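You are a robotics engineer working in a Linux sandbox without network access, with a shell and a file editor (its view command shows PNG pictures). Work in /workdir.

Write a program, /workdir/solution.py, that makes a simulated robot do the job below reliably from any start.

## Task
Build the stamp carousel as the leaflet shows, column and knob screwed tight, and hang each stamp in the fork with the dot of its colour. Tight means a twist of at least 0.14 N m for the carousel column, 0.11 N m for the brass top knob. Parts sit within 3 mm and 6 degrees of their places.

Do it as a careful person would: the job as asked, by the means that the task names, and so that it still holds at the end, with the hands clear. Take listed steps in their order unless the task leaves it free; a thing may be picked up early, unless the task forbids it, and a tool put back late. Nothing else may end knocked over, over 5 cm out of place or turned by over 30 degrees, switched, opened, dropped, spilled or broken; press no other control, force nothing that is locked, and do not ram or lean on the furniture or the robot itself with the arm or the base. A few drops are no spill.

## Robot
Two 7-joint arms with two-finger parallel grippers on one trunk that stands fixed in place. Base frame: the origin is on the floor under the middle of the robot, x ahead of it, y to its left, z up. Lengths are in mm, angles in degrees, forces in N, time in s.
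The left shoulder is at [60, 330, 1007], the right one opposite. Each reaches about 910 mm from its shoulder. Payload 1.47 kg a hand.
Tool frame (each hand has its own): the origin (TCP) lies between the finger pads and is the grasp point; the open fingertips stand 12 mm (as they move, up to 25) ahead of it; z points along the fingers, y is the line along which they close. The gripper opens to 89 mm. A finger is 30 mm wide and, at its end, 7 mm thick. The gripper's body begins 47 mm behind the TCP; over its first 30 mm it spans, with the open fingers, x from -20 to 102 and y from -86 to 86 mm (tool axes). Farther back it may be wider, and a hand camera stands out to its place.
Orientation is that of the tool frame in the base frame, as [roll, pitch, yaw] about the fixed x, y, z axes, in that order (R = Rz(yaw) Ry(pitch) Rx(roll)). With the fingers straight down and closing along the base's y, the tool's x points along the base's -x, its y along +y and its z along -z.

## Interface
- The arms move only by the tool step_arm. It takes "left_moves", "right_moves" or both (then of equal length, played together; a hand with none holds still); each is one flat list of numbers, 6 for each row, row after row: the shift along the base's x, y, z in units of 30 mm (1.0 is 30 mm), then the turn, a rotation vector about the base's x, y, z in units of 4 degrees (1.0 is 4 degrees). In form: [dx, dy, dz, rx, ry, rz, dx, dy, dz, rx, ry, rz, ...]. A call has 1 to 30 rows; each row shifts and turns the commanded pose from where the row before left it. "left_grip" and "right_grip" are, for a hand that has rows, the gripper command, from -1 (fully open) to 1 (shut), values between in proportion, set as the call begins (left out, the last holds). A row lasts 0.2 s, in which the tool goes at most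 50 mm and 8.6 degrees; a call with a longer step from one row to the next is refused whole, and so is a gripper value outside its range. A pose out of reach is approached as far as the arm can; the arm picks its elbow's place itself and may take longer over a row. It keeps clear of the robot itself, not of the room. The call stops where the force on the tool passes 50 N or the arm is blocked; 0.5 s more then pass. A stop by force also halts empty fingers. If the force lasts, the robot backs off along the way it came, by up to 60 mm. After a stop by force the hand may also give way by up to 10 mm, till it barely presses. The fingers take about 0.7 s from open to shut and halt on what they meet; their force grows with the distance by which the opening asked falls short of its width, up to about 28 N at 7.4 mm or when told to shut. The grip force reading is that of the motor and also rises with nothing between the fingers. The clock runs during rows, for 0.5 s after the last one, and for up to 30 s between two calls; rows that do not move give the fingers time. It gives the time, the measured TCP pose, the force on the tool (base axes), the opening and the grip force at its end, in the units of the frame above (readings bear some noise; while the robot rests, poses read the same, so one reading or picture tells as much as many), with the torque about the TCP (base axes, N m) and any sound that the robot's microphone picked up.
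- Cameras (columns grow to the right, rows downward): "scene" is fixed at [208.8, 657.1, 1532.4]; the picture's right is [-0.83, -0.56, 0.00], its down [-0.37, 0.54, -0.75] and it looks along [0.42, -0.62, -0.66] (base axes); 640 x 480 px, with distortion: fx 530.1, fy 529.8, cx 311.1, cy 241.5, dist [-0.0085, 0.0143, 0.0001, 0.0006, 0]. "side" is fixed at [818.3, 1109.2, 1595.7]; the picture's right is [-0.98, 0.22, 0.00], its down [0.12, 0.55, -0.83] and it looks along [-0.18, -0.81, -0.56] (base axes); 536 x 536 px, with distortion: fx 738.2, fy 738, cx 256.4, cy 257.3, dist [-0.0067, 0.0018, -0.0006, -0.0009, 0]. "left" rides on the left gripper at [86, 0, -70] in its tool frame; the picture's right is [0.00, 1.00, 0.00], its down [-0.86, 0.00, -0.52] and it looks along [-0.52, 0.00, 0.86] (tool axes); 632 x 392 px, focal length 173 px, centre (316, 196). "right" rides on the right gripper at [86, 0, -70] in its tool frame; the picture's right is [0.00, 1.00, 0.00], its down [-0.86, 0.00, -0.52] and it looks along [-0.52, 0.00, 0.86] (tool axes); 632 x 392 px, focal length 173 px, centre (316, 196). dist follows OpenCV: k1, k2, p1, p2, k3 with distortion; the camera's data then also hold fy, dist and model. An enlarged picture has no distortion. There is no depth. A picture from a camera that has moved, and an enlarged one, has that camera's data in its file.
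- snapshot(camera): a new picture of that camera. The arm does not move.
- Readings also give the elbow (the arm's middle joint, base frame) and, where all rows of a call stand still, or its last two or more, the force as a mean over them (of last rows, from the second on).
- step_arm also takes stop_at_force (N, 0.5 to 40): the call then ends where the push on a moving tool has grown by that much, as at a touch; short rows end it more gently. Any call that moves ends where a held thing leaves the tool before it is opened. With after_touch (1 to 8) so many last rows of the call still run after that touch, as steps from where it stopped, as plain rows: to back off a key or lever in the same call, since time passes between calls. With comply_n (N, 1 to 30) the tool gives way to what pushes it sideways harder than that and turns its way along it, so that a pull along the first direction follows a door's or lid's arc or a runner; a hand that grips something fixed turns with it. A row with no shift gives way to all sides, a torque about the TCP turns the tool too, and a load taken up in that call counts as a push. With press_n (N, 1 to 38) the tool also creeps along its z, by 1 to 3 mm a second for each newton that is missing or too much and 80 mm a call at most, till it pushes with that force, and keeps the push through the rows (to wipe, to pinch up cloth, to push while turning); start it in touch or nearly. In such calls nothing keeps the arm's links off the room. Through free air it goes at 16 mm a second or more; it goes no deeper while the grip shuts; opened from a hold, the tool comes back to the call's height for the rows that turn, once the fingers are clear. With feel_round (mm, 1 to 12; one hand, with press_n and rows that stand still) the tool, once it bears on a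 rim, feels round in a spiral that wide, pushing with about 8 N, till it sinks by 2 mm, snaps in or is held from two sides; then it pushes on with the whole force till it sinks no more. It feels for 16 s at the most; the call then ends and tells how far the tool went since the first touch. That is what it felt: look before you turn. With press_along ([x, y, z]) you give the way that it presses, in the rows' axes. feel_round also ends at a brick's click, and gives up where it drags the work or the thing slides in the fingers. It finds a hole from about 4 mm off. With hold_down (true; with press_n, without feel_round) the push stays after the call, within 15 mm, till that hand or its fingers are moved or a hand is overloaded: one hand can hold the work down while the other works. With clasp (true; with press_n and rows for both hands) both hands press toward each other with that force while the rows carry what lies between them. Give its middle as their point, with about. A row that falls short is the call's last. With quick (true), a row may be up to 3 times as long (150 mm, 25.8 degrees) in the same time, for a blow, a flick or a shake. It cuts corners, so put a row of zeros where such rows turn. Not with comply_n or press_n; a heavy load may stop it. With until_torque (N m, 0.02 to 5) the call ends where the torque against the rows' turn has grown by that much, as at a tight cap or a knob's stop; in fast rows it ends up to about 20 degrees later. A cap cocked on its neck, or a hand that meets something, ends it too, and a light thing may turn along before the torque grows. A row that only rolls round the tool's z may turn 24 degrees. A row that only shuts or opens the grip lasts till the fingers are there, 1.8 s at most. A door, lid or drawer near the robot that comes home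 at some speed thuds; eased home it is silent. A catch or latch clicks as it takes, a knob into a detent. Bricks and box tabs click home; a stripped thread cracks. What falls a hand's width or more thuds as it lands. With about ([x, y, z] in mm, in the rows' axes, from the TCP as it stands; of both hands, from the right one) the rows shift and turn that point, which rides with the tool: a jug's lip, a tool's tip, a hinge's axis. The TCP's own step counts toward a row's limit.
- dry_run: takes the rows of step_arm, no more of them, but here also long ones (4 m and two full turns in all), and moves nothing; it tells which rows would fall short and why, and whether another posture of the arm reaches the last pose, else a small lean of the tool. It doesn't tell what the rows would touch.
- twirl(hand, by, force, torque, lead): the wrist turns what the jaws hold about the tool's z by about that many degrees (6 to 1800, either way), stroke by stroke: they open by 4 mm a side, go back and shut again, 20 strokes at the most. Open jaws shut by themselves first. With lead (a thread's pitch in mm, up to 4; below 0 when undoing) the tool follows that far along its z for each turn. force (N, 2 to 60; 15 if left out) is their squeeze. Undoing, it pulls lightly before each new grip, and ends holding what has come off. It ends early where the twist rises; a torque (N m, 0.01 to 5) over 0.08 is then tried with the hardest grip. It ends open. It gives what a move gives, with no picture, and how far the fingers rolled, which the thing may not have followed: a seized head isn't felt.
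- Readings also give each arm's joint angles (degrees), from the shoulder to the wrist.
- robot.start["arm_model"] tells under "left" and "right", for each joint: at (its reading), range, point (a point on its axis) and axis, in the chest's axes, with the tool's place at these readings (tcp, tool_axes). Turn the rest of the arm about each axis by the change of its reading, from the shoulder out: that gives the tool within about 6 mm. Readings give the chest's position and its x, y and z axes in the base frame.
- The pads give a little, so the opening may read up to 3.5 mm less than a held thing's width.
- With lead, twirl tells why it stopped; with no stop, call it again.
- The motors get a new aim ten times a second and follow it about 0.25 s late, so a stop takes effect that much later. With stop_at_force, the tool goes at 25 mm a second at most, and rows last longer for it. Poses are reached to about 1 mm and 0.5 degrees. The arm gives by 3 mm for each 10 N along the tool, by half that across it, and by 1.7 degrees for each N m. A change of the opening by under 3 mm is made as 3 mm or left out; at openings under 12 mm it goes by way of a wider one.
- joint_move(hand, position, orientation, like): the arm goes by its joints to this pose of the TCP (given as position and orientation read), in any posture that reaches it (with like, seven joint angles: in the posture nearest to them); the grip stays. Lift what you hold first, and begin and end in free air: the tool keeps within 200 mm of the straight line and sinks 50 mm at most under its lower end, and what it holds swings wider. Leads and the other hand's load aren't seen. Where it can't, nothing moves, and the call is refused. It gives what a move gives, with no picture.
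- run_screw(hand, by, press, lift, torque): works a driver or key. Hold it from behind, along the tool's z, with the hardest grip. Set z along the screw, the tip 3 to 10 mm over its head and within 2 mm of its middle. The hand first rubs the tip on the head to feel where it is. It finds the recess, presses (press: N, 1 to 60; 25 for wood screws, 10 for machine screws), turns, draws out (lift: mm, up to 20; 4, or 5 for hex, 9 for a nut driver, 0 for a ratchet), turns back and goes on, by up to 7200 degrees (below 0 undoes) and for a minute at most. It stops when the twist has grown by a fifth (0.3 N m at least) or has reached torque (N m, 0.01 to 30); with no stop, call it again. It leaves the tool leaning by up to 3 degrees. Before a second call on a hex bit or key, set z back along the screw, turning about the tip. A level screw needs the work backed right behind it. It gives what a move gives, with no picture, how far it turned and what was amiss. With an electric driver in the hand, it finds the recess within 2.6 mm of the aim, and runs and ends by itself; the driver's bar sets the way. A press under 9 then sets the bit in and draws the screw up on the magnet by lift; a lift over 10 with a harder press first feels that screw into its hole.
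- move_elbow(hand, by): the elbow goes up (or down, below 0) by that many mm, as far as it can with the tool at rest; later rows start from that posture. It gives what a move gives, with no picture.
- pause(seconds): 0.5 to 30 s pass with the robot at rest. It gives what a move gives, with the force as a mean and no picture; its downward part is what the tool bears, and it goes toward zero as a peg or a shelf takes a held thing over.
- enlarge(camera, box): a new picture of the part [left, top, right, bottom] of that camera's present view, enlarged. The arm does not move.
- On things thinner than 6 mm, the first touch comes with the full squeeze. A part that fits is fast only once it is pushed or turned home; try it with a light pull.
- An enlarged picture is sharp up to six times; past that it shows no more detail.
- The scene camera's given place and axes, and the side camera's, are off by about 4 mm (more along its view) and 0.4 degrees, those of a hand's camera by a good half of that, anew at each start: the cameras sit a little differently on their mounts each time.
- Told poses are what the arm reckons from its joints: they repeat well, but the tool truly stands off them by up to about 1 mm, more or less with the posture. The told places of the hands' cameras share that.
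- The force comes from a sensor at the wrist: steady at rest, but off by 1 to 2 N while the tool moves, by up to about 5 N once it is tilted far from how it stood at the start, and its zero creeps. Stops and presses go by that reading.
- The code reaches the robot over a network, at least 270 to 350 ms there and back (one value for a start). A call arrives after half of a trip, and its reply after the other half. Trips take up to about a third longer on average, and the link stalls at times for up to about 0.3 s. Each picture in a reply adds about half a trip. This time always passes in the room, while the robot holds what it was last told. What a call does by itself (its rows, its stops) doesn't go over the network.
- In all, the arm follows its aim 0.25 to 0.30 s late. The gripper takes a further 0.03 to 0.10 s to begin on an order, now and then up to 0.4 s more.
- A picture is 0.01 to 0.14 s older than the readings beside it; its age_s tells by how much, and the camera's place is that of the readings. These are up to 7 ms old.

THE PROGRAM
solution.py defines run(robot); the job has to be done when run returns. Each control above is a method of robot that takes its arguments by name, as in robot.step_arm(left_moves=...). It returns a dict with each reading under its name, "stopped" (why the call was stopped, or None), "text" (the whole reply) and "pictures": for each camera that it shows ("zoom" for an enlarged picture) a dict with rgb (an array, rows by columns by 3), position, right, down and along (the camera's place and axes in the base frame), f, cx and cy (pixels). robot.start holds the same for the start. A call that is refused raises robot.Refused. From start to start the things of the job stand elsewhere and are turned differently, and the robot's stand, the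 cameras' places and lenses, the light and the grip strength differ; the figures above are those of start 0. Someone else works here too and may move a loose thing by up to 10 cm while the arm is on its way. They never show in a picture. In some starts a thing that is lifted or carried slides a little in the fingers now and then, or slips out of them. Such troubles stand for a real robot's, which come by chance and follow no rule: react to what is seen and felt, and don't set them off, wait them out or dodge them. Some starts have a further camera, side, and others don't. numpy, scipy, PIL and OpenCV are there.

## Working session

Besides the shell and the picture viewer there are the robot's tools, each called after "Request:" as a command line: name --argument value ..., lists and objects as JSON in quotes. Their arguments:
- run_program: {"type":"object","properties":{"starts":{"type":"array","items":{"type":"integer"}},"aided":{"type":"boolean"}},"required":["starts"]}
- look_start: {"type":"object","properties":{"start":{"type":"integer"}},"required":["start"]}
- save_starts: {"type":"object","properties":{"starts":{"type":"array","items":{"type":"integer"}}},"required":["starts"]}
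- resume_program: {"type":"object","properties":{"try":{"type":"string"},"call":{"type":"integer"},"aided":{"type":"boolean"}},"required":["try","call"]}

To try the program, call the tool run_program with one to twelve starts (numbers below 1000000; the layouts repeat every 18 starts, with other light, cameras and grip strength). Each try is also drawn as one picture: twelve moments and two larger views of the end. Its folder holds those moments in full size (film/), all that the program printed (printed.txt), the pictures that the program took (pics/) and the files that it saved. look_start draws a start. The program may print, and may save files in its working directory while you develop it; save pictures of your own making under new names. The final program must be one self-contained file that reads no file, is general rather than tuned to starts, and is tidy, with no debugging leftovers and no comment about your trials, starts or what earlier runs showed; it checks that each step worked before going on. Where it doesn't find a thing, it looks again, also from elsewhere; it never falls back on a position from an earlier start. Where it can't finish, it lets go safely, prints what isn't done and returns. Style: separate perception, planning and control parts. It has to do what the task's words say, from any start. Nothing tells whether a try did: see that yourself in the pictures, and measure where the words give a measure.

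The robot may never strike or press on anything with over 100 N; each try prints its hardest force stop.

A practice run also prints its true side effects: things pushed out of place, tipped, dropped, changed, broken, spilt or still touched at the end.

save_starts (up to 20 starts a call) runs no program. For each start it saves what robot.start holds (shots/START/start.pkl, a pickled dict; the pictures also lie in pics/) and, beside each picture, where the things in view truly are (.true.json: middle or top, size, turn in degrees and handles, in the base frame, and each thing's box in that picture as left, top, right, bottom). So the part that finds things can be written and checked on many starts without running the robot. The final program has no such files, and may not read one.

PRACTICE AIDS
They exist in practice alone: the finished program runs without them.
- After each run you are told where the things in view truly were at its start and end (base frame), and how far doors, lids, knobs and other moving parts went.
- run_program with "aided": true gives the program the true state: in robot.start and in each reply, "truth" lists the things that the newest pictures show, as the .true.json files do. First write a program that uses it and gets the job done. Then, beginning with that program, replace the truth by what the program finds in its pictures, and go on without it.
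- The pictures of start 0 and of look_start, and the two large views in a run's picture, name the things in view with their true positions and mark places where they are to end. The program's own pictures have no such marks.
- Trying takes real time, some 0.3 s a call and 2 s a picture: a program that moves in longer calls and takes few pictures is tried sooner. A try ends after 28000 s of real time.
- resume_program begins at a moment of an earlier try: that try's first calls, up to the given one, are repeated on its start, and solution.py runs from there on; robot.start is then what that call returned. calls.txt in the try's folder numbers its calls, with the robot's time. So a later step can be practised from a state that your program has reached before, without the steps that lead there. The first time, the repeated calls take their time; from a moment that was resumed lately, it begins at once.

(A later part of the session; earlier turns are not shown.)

```bash
cd /workdir; ls; ls runs | tail -15; wc -l src/*
```

```text
__pycache__
dev
pics
runs
shots
solution.py
src
src_v1
src_v2
src_v3
src_v4
src_v5a
src_v5b
src_v6
start0
tools
view
020_start71
020_start73
020_start76
021_start78
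021_start79
021_start80
021_start81
021_start82
021_start83
021_start84
021_start85
021_start86
021_start87
021_start88
021_start89
   397 src/p1_models.py
   538 src/p2_perception.py
   600 src/p3_planning.py
   174 src/p4_control.py
   649 src/p5_job.py
  2358 total
```

```bash
cd /workdir; cut -c1-220 runs/021_start83/log.txt | head -120
```

```text
   0    0.0  === STEP 0 call 0
   0    0.0  > get_ready
   0    0.0   > park
   1    1.8   . l step_ 5  [ 369.3  130.7 1130.8 -180.     0. ] F [-0.1  0.   0.1] tw 0.010 w 88.9 el 1300.0 J [  41.   -6.   -2.   90. -145.] J2 -20 ey 368 aside 13  
   1    1.8   > park
   2    8.7    . l step_ 30  [ 399.   495.  1130.5   21.9    0.1] F [ 0.4 -0.6  0.3] tw 0.010 w 88.9 el 1300.8 J [-12. -11.  -4.  90.  -0.] J2 -18 ey 330 aside -24  
   3   10.2    . l step_ 3  [ 399.1  500.3 1129.6   24.7    0. ] F [-0.3  0.   0.4] tw 0.000 w 88.9 el 1301.0 J [-12. -12.  -4.  90.   2.] J2 -18 ey 331 aside -23  
   4   12.5   . r step_ 7  [ 407.3 -219.9 1130.2 -180.     0. ] F [ 0.1 -0.1 -0.3] tw 0.010 w 88.9 el 1275.9 J [  79.  -42.  -21.   95. -141.] J2 -32 ey -457 aside -125  
   4   12.5   > survey 
   5   13.9    . r move_ 0 {'by': 150} [ 407.3 -219.8 1129.9 -180.     0. ] F [ 0.2  0.2 -0.1] tw 0.010 w 88.9 el 1290.2 J [  61.  -32.  -13.   92. -149.] J2 -25 ey -420 aside -80 time: 13.9
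left_position: [399.1, 500.4, 1129.5]
left_orientation: [179.9, 0.0, 24.7]
left_force: [-0.4, -0.2, -0.2]
left_wrist_torque: [0.04, -0.07,  
   6   20.9    . r step_ 30  [ 470.6  -59.5 1120.2   -0.2   34.8] F [1.6 0.1 0.2] tw -0.004 w 88.9 el 1301.0 J [ 24.  15. -22.  51.  50.] J2 -18 ey -335 aside 9  
   8   24.7    . r step_ 12  [ 449.7 -329.9 1119.7   -0.1   34.9] F [1.5 0.2 0.1] tw 0.013 w 88.9 el 1248.8 J [ 21. -15. -19.  49.  15.] J2 -45 ey -404 aside 49  
   9   24.7    > park
  10   26.6     . r move_ 0 {'by': 150} [ 449.8 -329.7 1119.7   -0.    34.9] F [1.6 0.1 0.2] tw 0.008 w 88.9 el 1254.1 J [ 10.  -8. -10.  47.   8.] J2 -44 ey -365 aside -35 time: 26.6
left_position: [399.0, 500.4, 1129.5]
left_orientation: [179.9, 0.0, 24.7]
left_force: [-0.2, 0.0, -0.1]
left_wrist_torque: [0.0, -0.02, -0 
  11   29.5     . r step_ 10  [ 400.3 -500.4 1130.6  -24.8    0.4] F [ 0.3  0.  -0.1] tw -0.000 w 88.9 el 1300.0 J [ -0. -21.  -7.  90.   5.] J2 -19 ey -348 aside -18  
  12   32.5    . l step_ 10  [ 449.5  329.6 1119.8    0.4   35.1] F [-0.7 -0.5  1.1] tw -0.006 w 88.9 el 1254.8 J [-0.  0.  0. 46.  0.] J2 -43 ey 329 aside 73  
  14   36.3    . l step_ 12  [ 470.    60.1 1120.    -0.1   35. ] F [-0.8  0.   0.8] tw -0.002 w 88.9 el 1291.0 J [-5. 39. -6. 47. 38.] J2 -24 ey 290 aside -40  
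  15   36.3   > calibrate left
  16   38.9    . l move_ 0 {'by': 150} [ 469.9   60.2 1119.9   -0.1   35.1] F [-0.6 -0.1  1.2] tw 0.003 w 88.9 el 1296.1 J [  4.  32. -12.  48.  43.] J2 -21 ey 307 aside -63 time: 38.9
left_position: [469.9, 60.2, 1119.9]
left_orientation: [179.9, -35.1, 0.0]
left_force: [-0.6, -0.1, 1.2]
left_wrist_torque: [0.02, 0.02, 0. 
  17   42.2    . l step_ 12  [ 552.8  152.4 1004.   -31.5   29.9] F [-0.6 -0.1  1.1] tw -0.000 w 88.9 el 1305.1 J [ 15.   4.  14.  28. -24.] J2 -8 ey 324 aside 0  
  19   45.9    . l step_ 11  [ 368.     4.1 1025.2  -31.5   29.9] F [-0.7 -0.2  1. ] tw 0.012 w 88.9 el 1286.9 J [20. 28.  8. 34. 11.] J2 -28 ey 339 aside -21  
  21   47.9    . l move_ 0 {'by': 150} [ 368.1    4.  1025.   -31.5   29.8] F [-0.4 -0.2  1.1] tw 0.003 w 88.9 el 1293.0 J [34. 14. -5. 34. 20.] J2 -25 ey 364 aside -32 time: 47.9
left_position: [368.1, 4.0, 1025.0]
left_orientation: [-179.7, -29.8, -31.6]
left_force: [-0.4, -0.2, 1.1]
left_wrist_torque: [0.08, 0.02,  
  22   53.0    . l step_ 21  [ 636.5   41.7 1007.9 -141.8    0.2] F [ 0.   0.1 -0.2] tw 0.000 w 88.9 el 1205.1 J [  31.   -8.    5.   86. -118.] J2 38 ey 222 aside 77  
  24   56.9    . l step_ 12  [589.5  69.1 974.1 -91.9   0.3] F [-0.2  0.   0.3] tw 0.000 w 88.9 el 1253.1 J [ 40. -18.   8.  72. -71.] J2 24 ey 235 aside -23  
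  26   61.0    . l step_ 13  [633.8 -24.6 970.6 -31.7   0. ] F [ 0.  -0.3  0. ] tw 0.010 w 88.9 el 1161.9 J [ 42. -24.  18.  87.  -7.] J2 49 ey 176 aside -49  
  28   65.1    . l step_ 13  [641.1  32.9 980.9  28.   -0.2] F [-0.5 -0.1  0.6] tw 0.000 w 88.9 el 1189.0 J [ 46. -36.  24.  85.  44.] J2 43 ey 183 aside -28  
  30   67.0    . l move_ 0 {'by': 150} [640.7  32.7 980.6  28.4  -0.2] F [-0.5 -0.2  0. ] tw 0.010 w 88.9 el 1195.1 J [ 41. -25.  17.  83.  48.] J2 41 ey 195 aside -33  
  31   70.3    . l step_ 12  [ 575.6  -56.9 1009.    78.3    0. ] F [-0.2 -0.1  0.3] tw 0.000 w 88.9 el 1200.0 J [ 54. -31.  20.  87. 106.] J2 40 ey 165 aside -76  
  32   70.3   < calibrate None cam [-1.14 -0.25  3.61] [-0.08  0.08 -0.16] foot ERR [-0.29  0.53  0.  ] yaw 0.0 tilt 0
  32   70.3   > calibrate right
  32   70.3    > park
  33   77.0     . l step_ 23  [ 399.9  500.7 1130.4   25.2    0. ] F [-0.1  0.2  0.2] tw 0.000 w 88.9 el 1265.4 J [ 47. -50. -27.  97.  25.] J2 -35 ey 463 aside 66  
  34   79.0     . l joint 0 {'position': [400.0, 500.0, 1130.0], 'orientation': [180.0, 0.0, 24.999999999999996], 'like': [26.56505117707799, -0.0, -0.0, 106.4, -0.0, 97.2, 0.0]} [ 400.   500.3 1130.1   25.2    0.1] F [-
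  35   84.4    . r step_ 22  [ 438.4   40.1 1003.4   32.5   30. ] F [1.3 0.2 0.4] tw 0.008 w 88.9 el 1303.8 J [23. 22. -8. 28. 19.] J2 -8 ey -309 aside 18  
  37   88.0    . r step_ 11  [ 490.9 -191.1 1025.3   32.4   30. ] F [1.3 0.3 0.4] tw 0.006 w 88.9 el 1294.9 J [ 24.  -8.   9.  34. -23.] J2 -24 ey -367 aside 19  
  39   93.7    . r step_ 21  [ 573.3   66.7 1008.4  -77.1    0. ] F [ 0.2 -0.2 -0.5] tw 0.010 w 88.9 el 1198.9 J [ 30.  15.  -9.  87. 119.] J2 39 ey -206 aside 70  
  41   97.6    . r step_ 12  [529.5  35.9 973.3 -27.6  -0.1] F [ 0.2  0.  -0.1] tw 0.010 w 88.9 el 1248.1 J [ 20.  23. -10.  73.  72.] J2 26 ey -250 aside -32  
  43  101.7    . r step_ 13  [631.8  35.2 970.2  32.4  -0.1] F [ 0.1 -0.2 -0.2] tw 0.010 w 88.9 el 1152.1 J [ 22.  27. -21.  89.   7.] J2 51 ey -212 aside -49  
  45  105.8    . r step_ 13  [584.2  66.  981.2  92.6   0. ] F [ 0.5  0.  -0.4] tw 0.010 w 88.9 el 1180.9 J [ 17.  40. -27.  86. -44.] J2 46 ey -228 aside -32  
  47  107.7    . r move_ 0 {'by': 150} [584.2  66.  981.2  92.6   0. ] F [ 0.1  0.2 -0.4] tw 0.010 w 88.9 el 1185.1 J [ 20.  32. -22.  85. -46.] J2 44 ey -221 aside -40  
  48  111.0    . r step_ 12  [ 636.1  -30.9 1008.5  142.8   -0.1] F [ 0.3  0.2 -0.3] tw 0.000 w 88.9 el 1190.0 J [   8.   38.  -25.   89. -104.] J2 43 ey -265 aside -83  
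  49  111.0   < calibrate None cam [-1.48 -1.35 -3.2 ] [ 0.1  -0.15  0.07] foot ERR [0.19 0.24 0.  ] yaw 0.0 tilt 0
  49  111.0  === STEP 1 call 49
  49  111.0  > take_stock
  49  111.0   > survey 
  50  113.5    . r move_ 0 {'by': 150} [ 635.5  -31.1 1008.8  142.8    0. ] F [ 0.1  0.3 -0.5] tw 0.020 w 88.9 el 1195.9 J [  15.   25.  -16.   88. -108.] J2 41 ey -250 aside -29  
  51  120.1    . r step_ 28  [ 470.5  -61.  1119.9   -0.1   35.1] F [ 1.8  0.2 -0.2] tw 0.018 w 88.9 el 1292.1 J [-3. 38. -8. 48. 39.] J2 -23 ey -293 aside 68  
  53  122.1    . r move_ 0 {'by': 150} [ 470.6  -61.  1119.8   -0.1   35.1] F [ 1.8  0.1 -0.2] tw 0.010 w 88.9 el 1296.0 J [  4.  32. -12.  48.  43.] J2 -21 ey -307 aside 62  
  54  125.2    . r step_ 11  [ 449.1 -330.  1119.9   -0.1   34.8] F [1.8 0.2 0. ] tw 0.014 w 88.9 el 1254.0 J [ 8. -6. -7. 47.  6.] J2 -44 ey -358 aside 88  
  55  125.2    > park
  56  128.7     . r step_ 10  [ 399.9 -500.  1130.1  -25.     0.1] F [ 0.1  0.  -0.2] tw 0.010 w 88.9 el 1300.1 J [ -3. -19.  -6.  90.   4.] J2 -19 ey -343 aside -13  
  57  129.9    . l move_ 0 {'by': 150} [ 400.   499.9 1130.2   25.2    0.1] F [-0.2  0.2 -0.1] tw 0.000 w 88.9 el 1298.9 J [  4. -24.  -8.  90.   6.] J2 -20 ey 356 aside 47  
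  58  132.8    . l step_ 10  [ 449.8  329.7 1119.7   -0.1   34.7] F [-0.4  0.   1.2] tw -0.008 w 88.9 el 1253.1 J [ 13.  -9. -12.  47.   9.] J2 -44 ey 374 aside 112  
  60  136.7    . l step_ 12  [ 470.    60.  1119.5    0.    35. ] F [-0.6 -0.2  1. ] tw 0.001 w 88.9 el 1298.0 J [ 11.  26. -16.  49.  46.] J2 -20 ey 318 aside -11  
  61  136.7   seen wheel 0.88 [548.1 190.  800. ] 38.3/0.0 ERR [ 0.1   0.03 -0.5 ] yaw 0.3 tilt 0
  61  136.7   seen red stamp 0.80 [ 603.2 -205.4  800. ] -85.4/0.0 ERR [ 0.21 -0.39  0.  ] yaw 0.6 tilt 0
  61  136.7   seen yellow stamp 0.83 [ 595.2 -364.1  800. ] 54.3/0.0 ERR [0.19 0.91 0.  ] yaw 1.3 tilt 0
  61  136.7   seen green stamp 0.78 [ 526.7 -219.2  800. ] 73.8/0.0 ERR [-0.29  0.79  0.  ] yaw 2.8 tilt 0
  61  136.7   seen blue stamp 0.80 [479.7 -85.5 800. ] 90.3/0.0 ERR [-0.28  0.5   0.  ] yaw -179.7 tilt 0
  61  136.7   seen purple stamp 0.79 [603.2 -96.4 800. ] 50.1/0.0 ERR [-0.84  0.6   0.  ] yaw 3.1 tilt 0
  61  136.7   seen black stamp 0.82 [ 653.4 -346.2  800. ] 178.7/0.0 ERR [-0.6   0.82  0.  ] yaw -178.3 tilt 0
  61  136.7   seen knob 0.92 [679.7 105.3 800. ] -0.0/0.0 ERR [-0.28  0.29  0.3 ] yaw 0.0 tilt 0
  61  136.7   seen column 0.55 [804.2 199.3 800. ] -0.0/0.0 ERR [-0.8   0.27  0.5 ] yaw 0.0 tilt 0
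  61  136.7   > survey 
  62  151.4    . l move_ 0 {'by': 150} [ 470.    60.2 1119.5    0.    35. ] F [-0.8 -0.2  1.1] tw 0.001 w 88.9 el 1298.0 J [ 11.  26. -16.  49.  46.] J2 -20 ey 318 aside -48  
  63  155.5    . l step_ 16  [ 399.8  469.8 1120.7    0.    35. ] F [-0.4 -0.5  0.9] tw 0.007 w 88.9 el 1216.9 J [ 10. -28. -18.  54.  -8.] J2 -53 ey 389 aside -90  
  65  157.6    . l move_ 0 {'by': 150} [ 399.9  469.4 1120.5    0.    35. ] F [-0.6 -0.4  1.4] tw -0.004 w 88.9 el 1242.9 J [-13. -13.   5.  52. -26.] J2 -47 ey 302 aside 69  
  66  161.1    . l step_ 13  [ 369.9  129.8 1119.4    0.    35. ] F [-0.3 -0.4  1. ] tw 0.008 w 88.9 el 1207.9 J [-7. 35. 18. 57. 18.] J2 -55 ey 273 aside 61  
  68  163.3    . l move_ 0 {'by': 150} [ 369.5  131.  1119.8    0.    35. ] F [-0.8 -0.4  1. ] tw 0.002 w 88.9 el 1252.1 J [ 25.  15. -13.  56.  42.] J2 -44 ey 387 aside -73  
  69  166.2    . l step_ 10  [ 560.1  229.5 1120.3   -0.    34.8] F [-0.7 -0.7  0.9] tw 0.002 w 88.9 el 1302.0 J [ 18.  -4. -14.  41.  22.] J2 -18 ey 346 aside -16  
  70  166.2    > park
  71  170.3     . l step_ 13  [ 400.5  500.  1130.    25.1    0.1] F [-0.3  0.1  0.1] tw -0.000 w 88.9 el 1298.0 J [  6. -26.  -9.  90.   7.] J2 -20 ey 358 aside 14  
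  72  173.8    . r step_ 13  [ 559.5 -229.9 1119.6   -0.4   34.8] F [1.9 0.1 0.2] tw 0.015 w 88.9 el 1302.1 J [  9.   5. -10.  40.  19.] J2 -18 ey -332 aside -20  
  74  177.2    . r step_ 10  [ 369.3 -129.8 1119.8    0.1   35.1] F [ 1.7  0.3 -0.1] tw 0.016 w 88.9 el 1245.9 J [18. 19. -7. 55. 38.] J2 -46 ey -367 aside 4  
  76  179.1    . r move_ 0 {'by': 150} [ 369.6 -129.9 1119.8    0.    35.1] F [ 1.7  0.  -0.2] tw 0.008 w 88.9 el 1251.0 J [ 24.  15. -12.  56.  42.] J2 -44 ey -386 aside 76  
  77  182.7    . r step_ 13  [ 400.8 -470.2 1120.1    0.1   35.1] F [1.6 0.2 0. ] tw 0.019 w 88.9 el 1201.9 J [ 18. -32. -26.  56.  -2.] J2 -57 ey -425 aside 79  
  78  182.7   seen column 0.51 [804.6 199.2 800. ] -0.0/0.0 ERR [-0.42  0.21  0.5 ] yaw 0.0 tilt 0
  78  182.7   > find column
  78  182.7    > survey 
  79  197.1     . r move_ 0 {'by': 150} [ 400.9 -469.9 1120.     0.1   35. ] F [1.9 0.4 0.2] tw 0.016 w 88.9 el 1247.0 J [-18.  -9.  11.  52. -31.] J2 -46 ey -282 aside -46  
  80  201.2     . r step_ 16  [ 469.8  -59.9 1120.7    0.1   35.1] F [ 1.7  0.1 -0.2] tw 0.003 w 88.9 el 1266.0 J [-25.  53.  14.  48.  24.] J2 -34 ey -233 aside 26  
  82  203.7     . r move_ 0 {'by': 150} [ 470.   -60.2 1120.2    0.1   35.1] F [ 2.   0.  -0.2] tw 0.017 w 88.9 el 1300.0 J [ 17.  21. -19.  50.  48.] J2 -19 ey -327 aside 38  
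  83  207.0     . r step_ 12  [ 450.  -330.3 1119.8    0.1   35.1] F [1.6 0.1 0. ] tw 0.008 w 88.9 el 1251.0 J [ 16. -12. -15.  47.  12.] J2 -44 ey -387 aside 63  
  84  207.0     > park
  85  208.8      . r move_ 0 {'by': 150} [ 450.  -330.1 1119.9    0.1   35.1] F [1.7 0.1 0. ] tw 0.008 w 88.9 el 1251.0 J [ 16. -12. -15.  47.  12.] J2 -44 ey -387 aside -57  
  86  211.8      . r step_ 10  [ 399.7 -499.2 1130.4  -25.1   -0.1] F [ 0.2  0.  -0.2] tw 0.010 w 88.9 el 1298.1 J [  7. -26.  -9.  91.   7.] J2 -20 ey -360 aside -30  
  87  212.9     . l move_ 0 {'by': 150} [ 400.4  499.7 1130.1   25.1    0.2] F [0.  0.2 0.1] tw 0.010 w 88.9 el 1298.0 J [  6. -25.  -9.  90.   7.] J2 -20 ey 358 aside 49  
  88  215.9     . l step_ 10  [ 449.8  329.4 1120.    -0.    34.9] F [-0.6 -0.2  1.3] tw 0.006 w 88.9 el 1252.0 J [ 15. -11. -14.  47.  11.] J2 -44 ey 383 aside 119  
  90  217.7     . l move_ 0 {'by': 150} [ 449.9  329.5 1120.    -0.    34.8] F [-0.8 -0.2  1.1] tw 0.007 w 88.9 el 1252.0 J [ 15. -11. -14.  48.  11.] J2 -44 ey 383 aside 52  
  91  220.9     . l step_ 12  [ 470.1   60.4 1119.6    0.    35. ] F [-0.7 -0.1  0.8] tw 0.003 w 88.9 el 1299.2 J [ 14.  24. -17.  49.  47.] J2 -19 ey 322 aside -8  
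  92  220.9    seen column 0.53 [804.6 199.  800. ] -0.0/0.0 ERR [-0.41  0.01  0.5 ] yaw 0.0 tilt 0
  92  220.9    seen column 0.73 [929.3 532.  811. ] 90.0/90.0 ERR [124.32 402.47 -58.  ] yaw 0.0 tilt 0
  92  220.9    > look_round column 30
  93  256.6     . l step_ 21  [ 768.8  501.5 1024.8    1.1   15.1] F [-0.7  0.1  0.3] tw 0.007 w 88.9 el 1167.1 J [-12.  -6.   8.  75. -16.] J2 47 ey 389 aside 206  
  95  260.5     . l step_ 12  [ 776.6  572.  1014.2   56.2   30.2] F [0.2 0.1 0.6] tw -0.004 w 88.9 el 1176.9 J [  0. -26.  -1.  58.  42.] J2 46 ey 351 aside -40  
  96  260.5     seen column 0.10 [895.5 609.7 800. ] -0.0/0.0 ERR [ 90.52 410.73   0.5 ] yaw 0.0 tilt 0
  96  260.5     seen column 0.64 [928.6 531.  811. ] 86.1/90.0 ERR [128.31 401.3  -58.  ] yaw 0.0 tilt 0
  96  260.5    < look_round True 
  96  260.5  === STEP 2 call 96
  96  260.5  > fasten column
  96  260.5   > mount column 5.50
  96  260.5    > fetch column 
  96  260.5     > make_room column
  96  260.5     < make_room False 
```

```bash
cd /workdir; cat src/p5_job.py | head -330
```

```text
# ======================================================================================
# The job
# ======================================================================================

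SURVEY = {"right": [(470, -60, 1120, 0, 35), (450, -330, 1120, 0, 35)],
          "left": [(450, 330, 1120, 0, 35), (470, 60, 1120, 0, 35)]}
SECOND_SURVEY = {"right": [(560, -230, 1120, 0, 35), (370, -130, 1120, 0, 35), (400, -470, 1120, 0, 35)],
                 "left": [(400, 470, 1120, 0, 35), (370, 130, 1120, 0, 35), (560, 230, 1120, 0, 35)]}
SURVEY_BOX = (96, 0, 536, 273)
PARKED = {"left": (400, 500, 1130, 25, 0), "right": (400, -500, 1130, -25, 0)}
# For calibrating: the hand's turn and tilt, the distance, and where in the picture the foot shall lie.
FOOT_VIEWS = ((0, 30, 270, (-14, 20)), (0, 30, 370, (-26, -20)), (-110, 0, 270, None), (-60, 0, 235, None),
              (0, 0, 270, (0, 0)), (60, 0, 235, (0, 0)), (110, 0, 270, None))
FORK_SPARE, FORK_PLAY = 3.0, 1.2   # how far from its seat the fork's end is felt for, and how far the end is from it
# The thread's lead, how high over its seat the part stands when put on, and the twist that counts as tight.
THREADS = {"column": (1.25, 5.5, 0.14), "knob": (1.0, 6.0, 0.11)}


def extent(part, pose, margin=0.0):
    """Points that span a part at this pose, for framing a picture."""
    corners = carry(pose, np.concatenate([solid.corners for solid in part.marks]))
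    return np.concatenate([corners + margin * heading(angle) for angle in (0, 90, 180, 270)])


class Job:
    def __init__(self, robot):
        readings = dict(robot.start)
        self.arms = {hand: Arm(robot, hand, readings) for hand in SHOULDERS}
        self.arm = None
        self.scene = Scene()
        self.uncalibrated = list(SHOULDERS)
        self.chance = np.random.default_rng(0)
        self.unhung = list(self.scene.stamps)
        self.shaken = set()     # the stamps not seen from the side since the wheel was last turned
        self.is_troubled = False
        self.failures = 0       # in the step at hand; plans are varied the more, the more there were

    # ---- getting about ----

    def travel(self, goal):
        arm = self.arm
        arm.lift_elbow()
        plan, stride = (plan_low_route, 18.0) if arm.load else (plan_route, 36.0)
        arm.follow(plan(self.scene, arm.hand, arm.q, np.asarray(goal, float), arm.opening, arm.load), stride)

    def park(self):
        arm = self.arm
        if arm:
            try:
                self.travel(PARKED[arm.hand])
            except Trouble:
                if not arm.is_tangled or arm.q[2] < 1080:
                    raise
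            arm.untangle(PARKED[arm.hand])
            self.arm = None

    def use(self, hand):
        """One arm works at a time; the other waits at its side."""
        if self.arm is not self.arms[hand] or self.arm.is_tangled:
            self.park()
            self.arm = self.arms[hand]
        return self.arm

    def nearest_arm(self, part):
        """The arm at work if it is near enough to look at the part, else the one that is nearer."""
        spans = {hand: max(np.linalg.norm(part.place - SHOULDERS[hand]), 700) for hand in SHOULDERS}
        return self.use(min(self.this_arm_first(spans), key=spans.get))

    def this_arm_first(self, hands):
        return sorted(hands, key=lambda hand: self.arms[hand] is not self.arm)

    # ---- finding and measuring ----

    def survey(self, poses):
        pictures = []
        for hand in self.this_arm_first(poses):
            arm = self.use(hand)
            for q in poses[hand]:
                self.travel(q)
                pictures.append(arm.picture(box=SURVEY_BOX))
            if hand in self.uncalibrated:
                learn_table_tint(pictures[-len(poses[hand]):])
        return pictures

    def get_ready(self):
        """Find the leaflet and the foot, and on the foot how each hand's camera sits on its mount."""
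        scene = self.scene
        for hand in self.this_arm_first(SHOULDERS):
            self.use(hand).rise(1130 - self.arm.q[2])
        pictures = self.survey(SECOND_SURVEY if self.failures % 2 else SURVEY)
        scene.leaflet.pose = scene.foot.pose = None
        scene.leaflet.pose = find_leaflet(scene, pictures)
        scene.foot.pose = find_foot_roughly(scene, pictures)
        if scene.leaflet.pose is None or scene.foot.pose is None:
            raise Trouble("the leaflet or the foot was not found")
        for hand in self.this_arm_first(self.uncalibrated):
            self.calibrate(hand)

    def calibrate(self, hand):
        arm, scene, pictures = self.use(hand), self.scene, []
        for turn, tilt, distance, sight in FOOT_VIEWS:
            wish = (0, 0, 0, bearing(hand, scene.foot.place) + turn, tilt)
            self.travel(plan_viewpoint(scene, hand, arm.view, scene.foot, wish, distance, (tilt,), sight))
            pictures.append(arm.picture(extent(scene.foot, scene.foot.pose, 14)))
        if not calibrate_camera(scene, pictures):
            raise Trouble("the %s camera's views of the foot don't agree" % hand)
        self.uncalibrated.remove(hand)

    def take_stock(self):
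        """Find all the parts, before any hand goes low."""
        scene, pictures = self.scene, []
        for poses in (SURVEY, SECOND_SURVEY):
            missing = [part for part in scene.parts if part.pose is None]
            pictures += self.survey(poses) if missing else []
            for part in missing:
                self.look_for(part, pictures, WORK_AREA)
        if scene.column.pose is None:
            self.find(scene.column)
        scene.note_table()

    def look_for(self, part, pictures, area, stances=(UPRIGHT,), least=None):
        """Look for a part in an area of the table, and note what is seen of it."""
        found = [find_resting(self.scene, part, pictures, area, stance) for stance in stances]
        score, pose = max(found, key=lambda option: option[0] + 0.08 * (option is found[0]))
        if score < (least or part.least_clarity):
            return False
        self.note(part, pose, pictures)
        return True

    def note(self, part, pose, pictures):
        """Take over a new pose, keeping track of the label's side and the forks' colours."""
        scene, before = self.scene, part.pose
        if part in scene.stamps and lean_of(pose) > 30:
            part.label = 0.0
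        elif part in scene.stamps:
            if before is not None and abs(wrap(yaw_of(pose) - yaw_of(before))) > 90:
                pose = pose @ frame(yaw=180)
            if before is None or part.is_lost or part.mismatch(pose) > 16:
                part.label = 0.0
            part.label += label_evidence(scene, part, pictures, pose)
            if part.label < 0:
                pose, part.label = pose @ frame(yaw=180), -part.label
        if part is scene.wheel:
            pose = read_dots(scene, pictures, pose)
        if before is not None and (part.mounted or part is scene.foot):
            for other in scene.placed():
                if other in scene.stamps and other.mounted:
                    other.pose = pose @ inverse(before) @ other.pose
                elif other is not part and (other.mounted or other is scene.foot):
                    other.pose = frame(pose[:3, 3] - before[:3, 3]) @ other.pose
        part.pose, part.is_lost = pose, False

    def look_at(self, part, distance, margin, wish, sides=()):
        """A picture of a part from over it or from one of these sides, with the hand turned about as wished."""
        arm, tilts = self.arm, (0, 15, 30, 45) if sides else (0, 15, 30)
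        self.travel(plan_viewpoint(self.scene, arm.hand, arm.view, part, wish, distance, tilts, sides=sides))
        return arm.picture(extent(part, part.pose, margin))

    def look_twice(self, part, distance, margin, slope=None):
        """Two pictures of a part with the hand turned either way: from over it, or at a slope from two sides."""
        arm, pictures = self.nearest_arm(part), []
        arm.open(89)
        toward = bearing(arm.hand, part.place) + self.chance.uniform(-12, 12)
        for way in (-1, 1) if arm.q[3] < toward else (1, -1):
            sides = [slant(toward + 115 * way, slope)] if slope else ()
            pictures.append(self.look_at(part, distance, margin, (0, 0, 0, toward + 40 * way, 15), sides))
        return pictures

    def look_at_side(self, stamp, faces):
        """A picture of one of these long faces of a stamp's block: -1 for that with the label, 1 for the other."""
        arm, swing = self.nearest_arm(stamp), self.chance.uniform(-20, 20)
        sides = [slant(yaw_of(stamp.pose) + 90 * face + swing, 48) for face in faces]
        return self.look_at(stamp, 190 if stamp.mounted else 240, 20, (0, 0, 0, bearing(arm.hand, stamp.place), 20), sides)

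    def look_round(self, part, radius):
        """Look for a part, standing or fallen, within a radius of where it is believed to be."""
        part.is_lost = True
        pictures = self.look_twice(part, 200 + radius, radius + part.height / 2, 66)
        return self.look_for(part, pictures, around(part.spot, radius), self.scene.stances(part))

    def find(self, part):
        """Look for a part round where it was, then all over the table."""
        pictures = []
        if part.pose is not None and self.look_round(part, 130):
            return
        for poses in (SURVEY, SECOND_SURVEY):
            part.is_lost = True
            pictures += self.survey(poses)
            if self.look_for(part, pictures, WORK_AREA, self.scene.stances(part), 0.35) and self.look_round(part, 30):
                return
        part.is_lost = True
        raise Trouble("the %s was not found" % part.name)

    def read_label(self, stamp):
        """Look at a stamp's long faces until it is clear which one bears the label."""
        for faces in ((-1, 1), (-1,), (1,)):
            if stamp.label <= 0.6 and not stamp.is_fallen:
                if not self.look_for(stamp, [self.look_at_side(stamp, faces)], around(stamp.place, 15)):
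                    self.find(stamp)

    def gone_things(self, but):
        """The loose things that are in plain view and not where they were."""
        scene, picture = self.scene, self.arm.picture()
        return [part for part in scene.placed(without=[scene.leaflet, *but])
                if not part.mounted and not part.is_lost and has_gone(scene, part, picture)]

    def measure_load(self, finder=find_in_fingers, margin=12):
        """See how the part sits in the fingers now."""
        arm = self.arm
        part, grasp = arm.load
        score, grasp = finder(self.scene, arm.picture(extent(part, arm.tool @ grasp, margin)))
        if score > 0.25:
            arm.load = (part, grasp)

    def measure_carousel(self, wish):
        """Measure the topmost piece of the carousel from close by; the rest goes along with it."""
        scene = self.scene
        base = scene.wheel if scene.wheel.mounted else scene.column if scene.column.mounted else scene.foot
        distance = {scene.foot: 190, scene.column: 210, scene.wheel: 150}[base]
        pictures = [self.look_at(base, distance, 12, wish + (0, 0, 0, turn, 0)) for turn in (40, -40)]
        self.note_carousel(base, pictures)

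    def note_carousel(self, base, pictures):
        yaws = range(-28, 29, 4) if base is self.scene.wheel else (0,)
        score, pose = find_near(self.scene, base, pictures, base.pose, 7, yaws)
        if score < base.least_clarity:
            self.scene.foot.is_lost = True
            raise Trouble("the %s is not where it was" % base.name)
        self.note(base, pose, pictures)

    def feel_top(self, part):
        """How high over its seat the column, the wheel or the knob is felt to be; None if it isn't there."""
        scene, believed = self.scene, part.pose
        highest = RIMS[part.name][0][0] if part.is_lost else 0.0
        part.pose = scene.seat(part) @ frame(highest * UP)
        try:
            hand, q = plan_upright(scene, part, self.arm.hand if self.arm else None)
            arm, q[2] = self.use(hand), scene.seat(part)[2, 3] + part.height + FINGERTIP
            self.travel(within_reach(hand, [raised(q, highest + 14)])[0])
            arm.open(15 if part is scene.wheel else 0)
            arm.move(raised(q, highest + 10))
            is_there = arm.feel(raised(q, -9), 2.5)
            height = arm.q[2] - q[2] if is_there else None
            arm.rise(20)
        finally:
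            part.pose = believed
        return height

    def review(self, latest):
        """Look at the carousel from above and note the stamps that don't hang as they should. The latest
        is seen from the side too, and on a full wheel all are, since they may creep round while it turns."""
        scene = self.scene
        pictures = self.look_twice(scene.wheel, 190, 45)
        self.note_carousel(scene.wheel, pictures)
        for stamp in scene.stamps:
            if stamp.mounted or stamp.is_lost:
                seat = scene.seat(stamp)
                if stamp.mounted:
                    seat = frame(seat[:3, 3], yaw_of(stamp.pose))
                below = frame(on_table(seat[:3, 3])) if stamp.mounted else stamp.pose
                stamp.mounted, stamp.is_lost = True, True
                score, pose = find_near(scene, stamp, pictures, seat, 19)
                stamp.mounted, stamp.is_lost = score > 0.35, score <= 0.35
                stamp.pose = frame(pose[:3, 3], yaw_of(seat)) if stamp.mounted else below
        due = {latest} | (self.shaken if all(stamp.mounted for stamp in scene.stamps) else set())
        for stamp in sorted(due, key=lambda stamp: (scene.forks[stamp.paint] - scene.forks[latest.paint]) % 360):
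            if stamp.mounted and scene.off_seat(stamp) < 6:
                picture = self.look_at_side(stamp, (-1 if scene.misturn(stamp) < 90 else 1,))
                stamp.pose = find_hanging(scene, stamp, picture, 90 if stamp is latest else 15)
                self.shaken.discard(stamp)
        self.unhung = [stamp for stamp in scene.stamps if not scene.hangs_right(stamp)]

    # ---- taking and putting ----

    def grip(self, part, grasp, width):
        """From over the part, go down and shut the fingers on it where it is this wide."""
        arm, opening = self.arm, self.arm.opening
        goal, middle = holding_pose(part, part.pose, grasp), inverse(grasp)[:3, 3]
        arm.move(raised(goal, hover_for(part) - 20))
        is_touched = arm.feel(goal, 4.0, 4.0)
        if is_touched and arm.q[2] > goal[2] + 5:
            mishap = "the fingers met something on the way to the " + part.name
        else:
            arm.play([raised(arm.q, 1.5) if is_touched else goal])
            grasp = inverse(arm.tool) @ part.pose
            arm.set_fingers(0)
            mishap = abs(arm.opening - width) > 3.5 and "the grip on the %s failed" % part.name
        if mishap:
            arm.open(opening)
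            arm.move(raised(goal, hover_for(part)))
            part.is_lost = not part.mounted
            raise Trouble(mishap)
        arm.load, arm.grip_width = (part, frame((0, -carry(grasp, middle)[1], 0)) @ grasp), arm.opening
        part.pose, part.mounted = None, False

    def pick(self, part, plan, checked):
        """Take the part. Returns False, with the hand empty, if things stand otherwise than planned."""
        arm, planned = self.use(plan.hand), part.pose
        arm.open(opening_for(part, plan.width))
        self.travel(raised(holding_pose(part, planned, plan.grasp), hover_for(part)))
        moved = self.gone_things(but=[part, *checked])
        if not self.look_for(part, [arm.picture(extent(part, planned, 14))], around(part.spot, 12), [part.stance()]):
            moved.append(part)
        for other in moved:
            checked.add(other)
            self.find(other)
        if moved or part.mismatch(planned) > 6:
            return False
        self.grip(part, plan.grasp, plan.width or part.width)
        arm.rise(CARRY_HEIGHTS[0], 10.0)
        self.measure_load()
        return True

    def release(self):
        """Open the fingers, note where the part stays, and rise clear of it."""
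        arm = self.arm
        part, grasp = arm.load
        part.pose = arm.tool @ grasp
        arm.open(min(arm.opening + 22, 89))
        lowest = carry(arm.tool, hand_skin(int(arm.opening)))[:, 2].min()
        arm.rise(carry(part.pose, part.corners)[:, 2].max() - lowest + 18)

    def set_down(self, target):
        """Lower the held part at the target until the table bears it, and let go."""
        arm = self.arm
        part = arm.load[0]
        self.travel(raised(holding_pose(part, target, arm.load[1]), CARRY_HEIGHTS[0]))
        self.measure_load()
```

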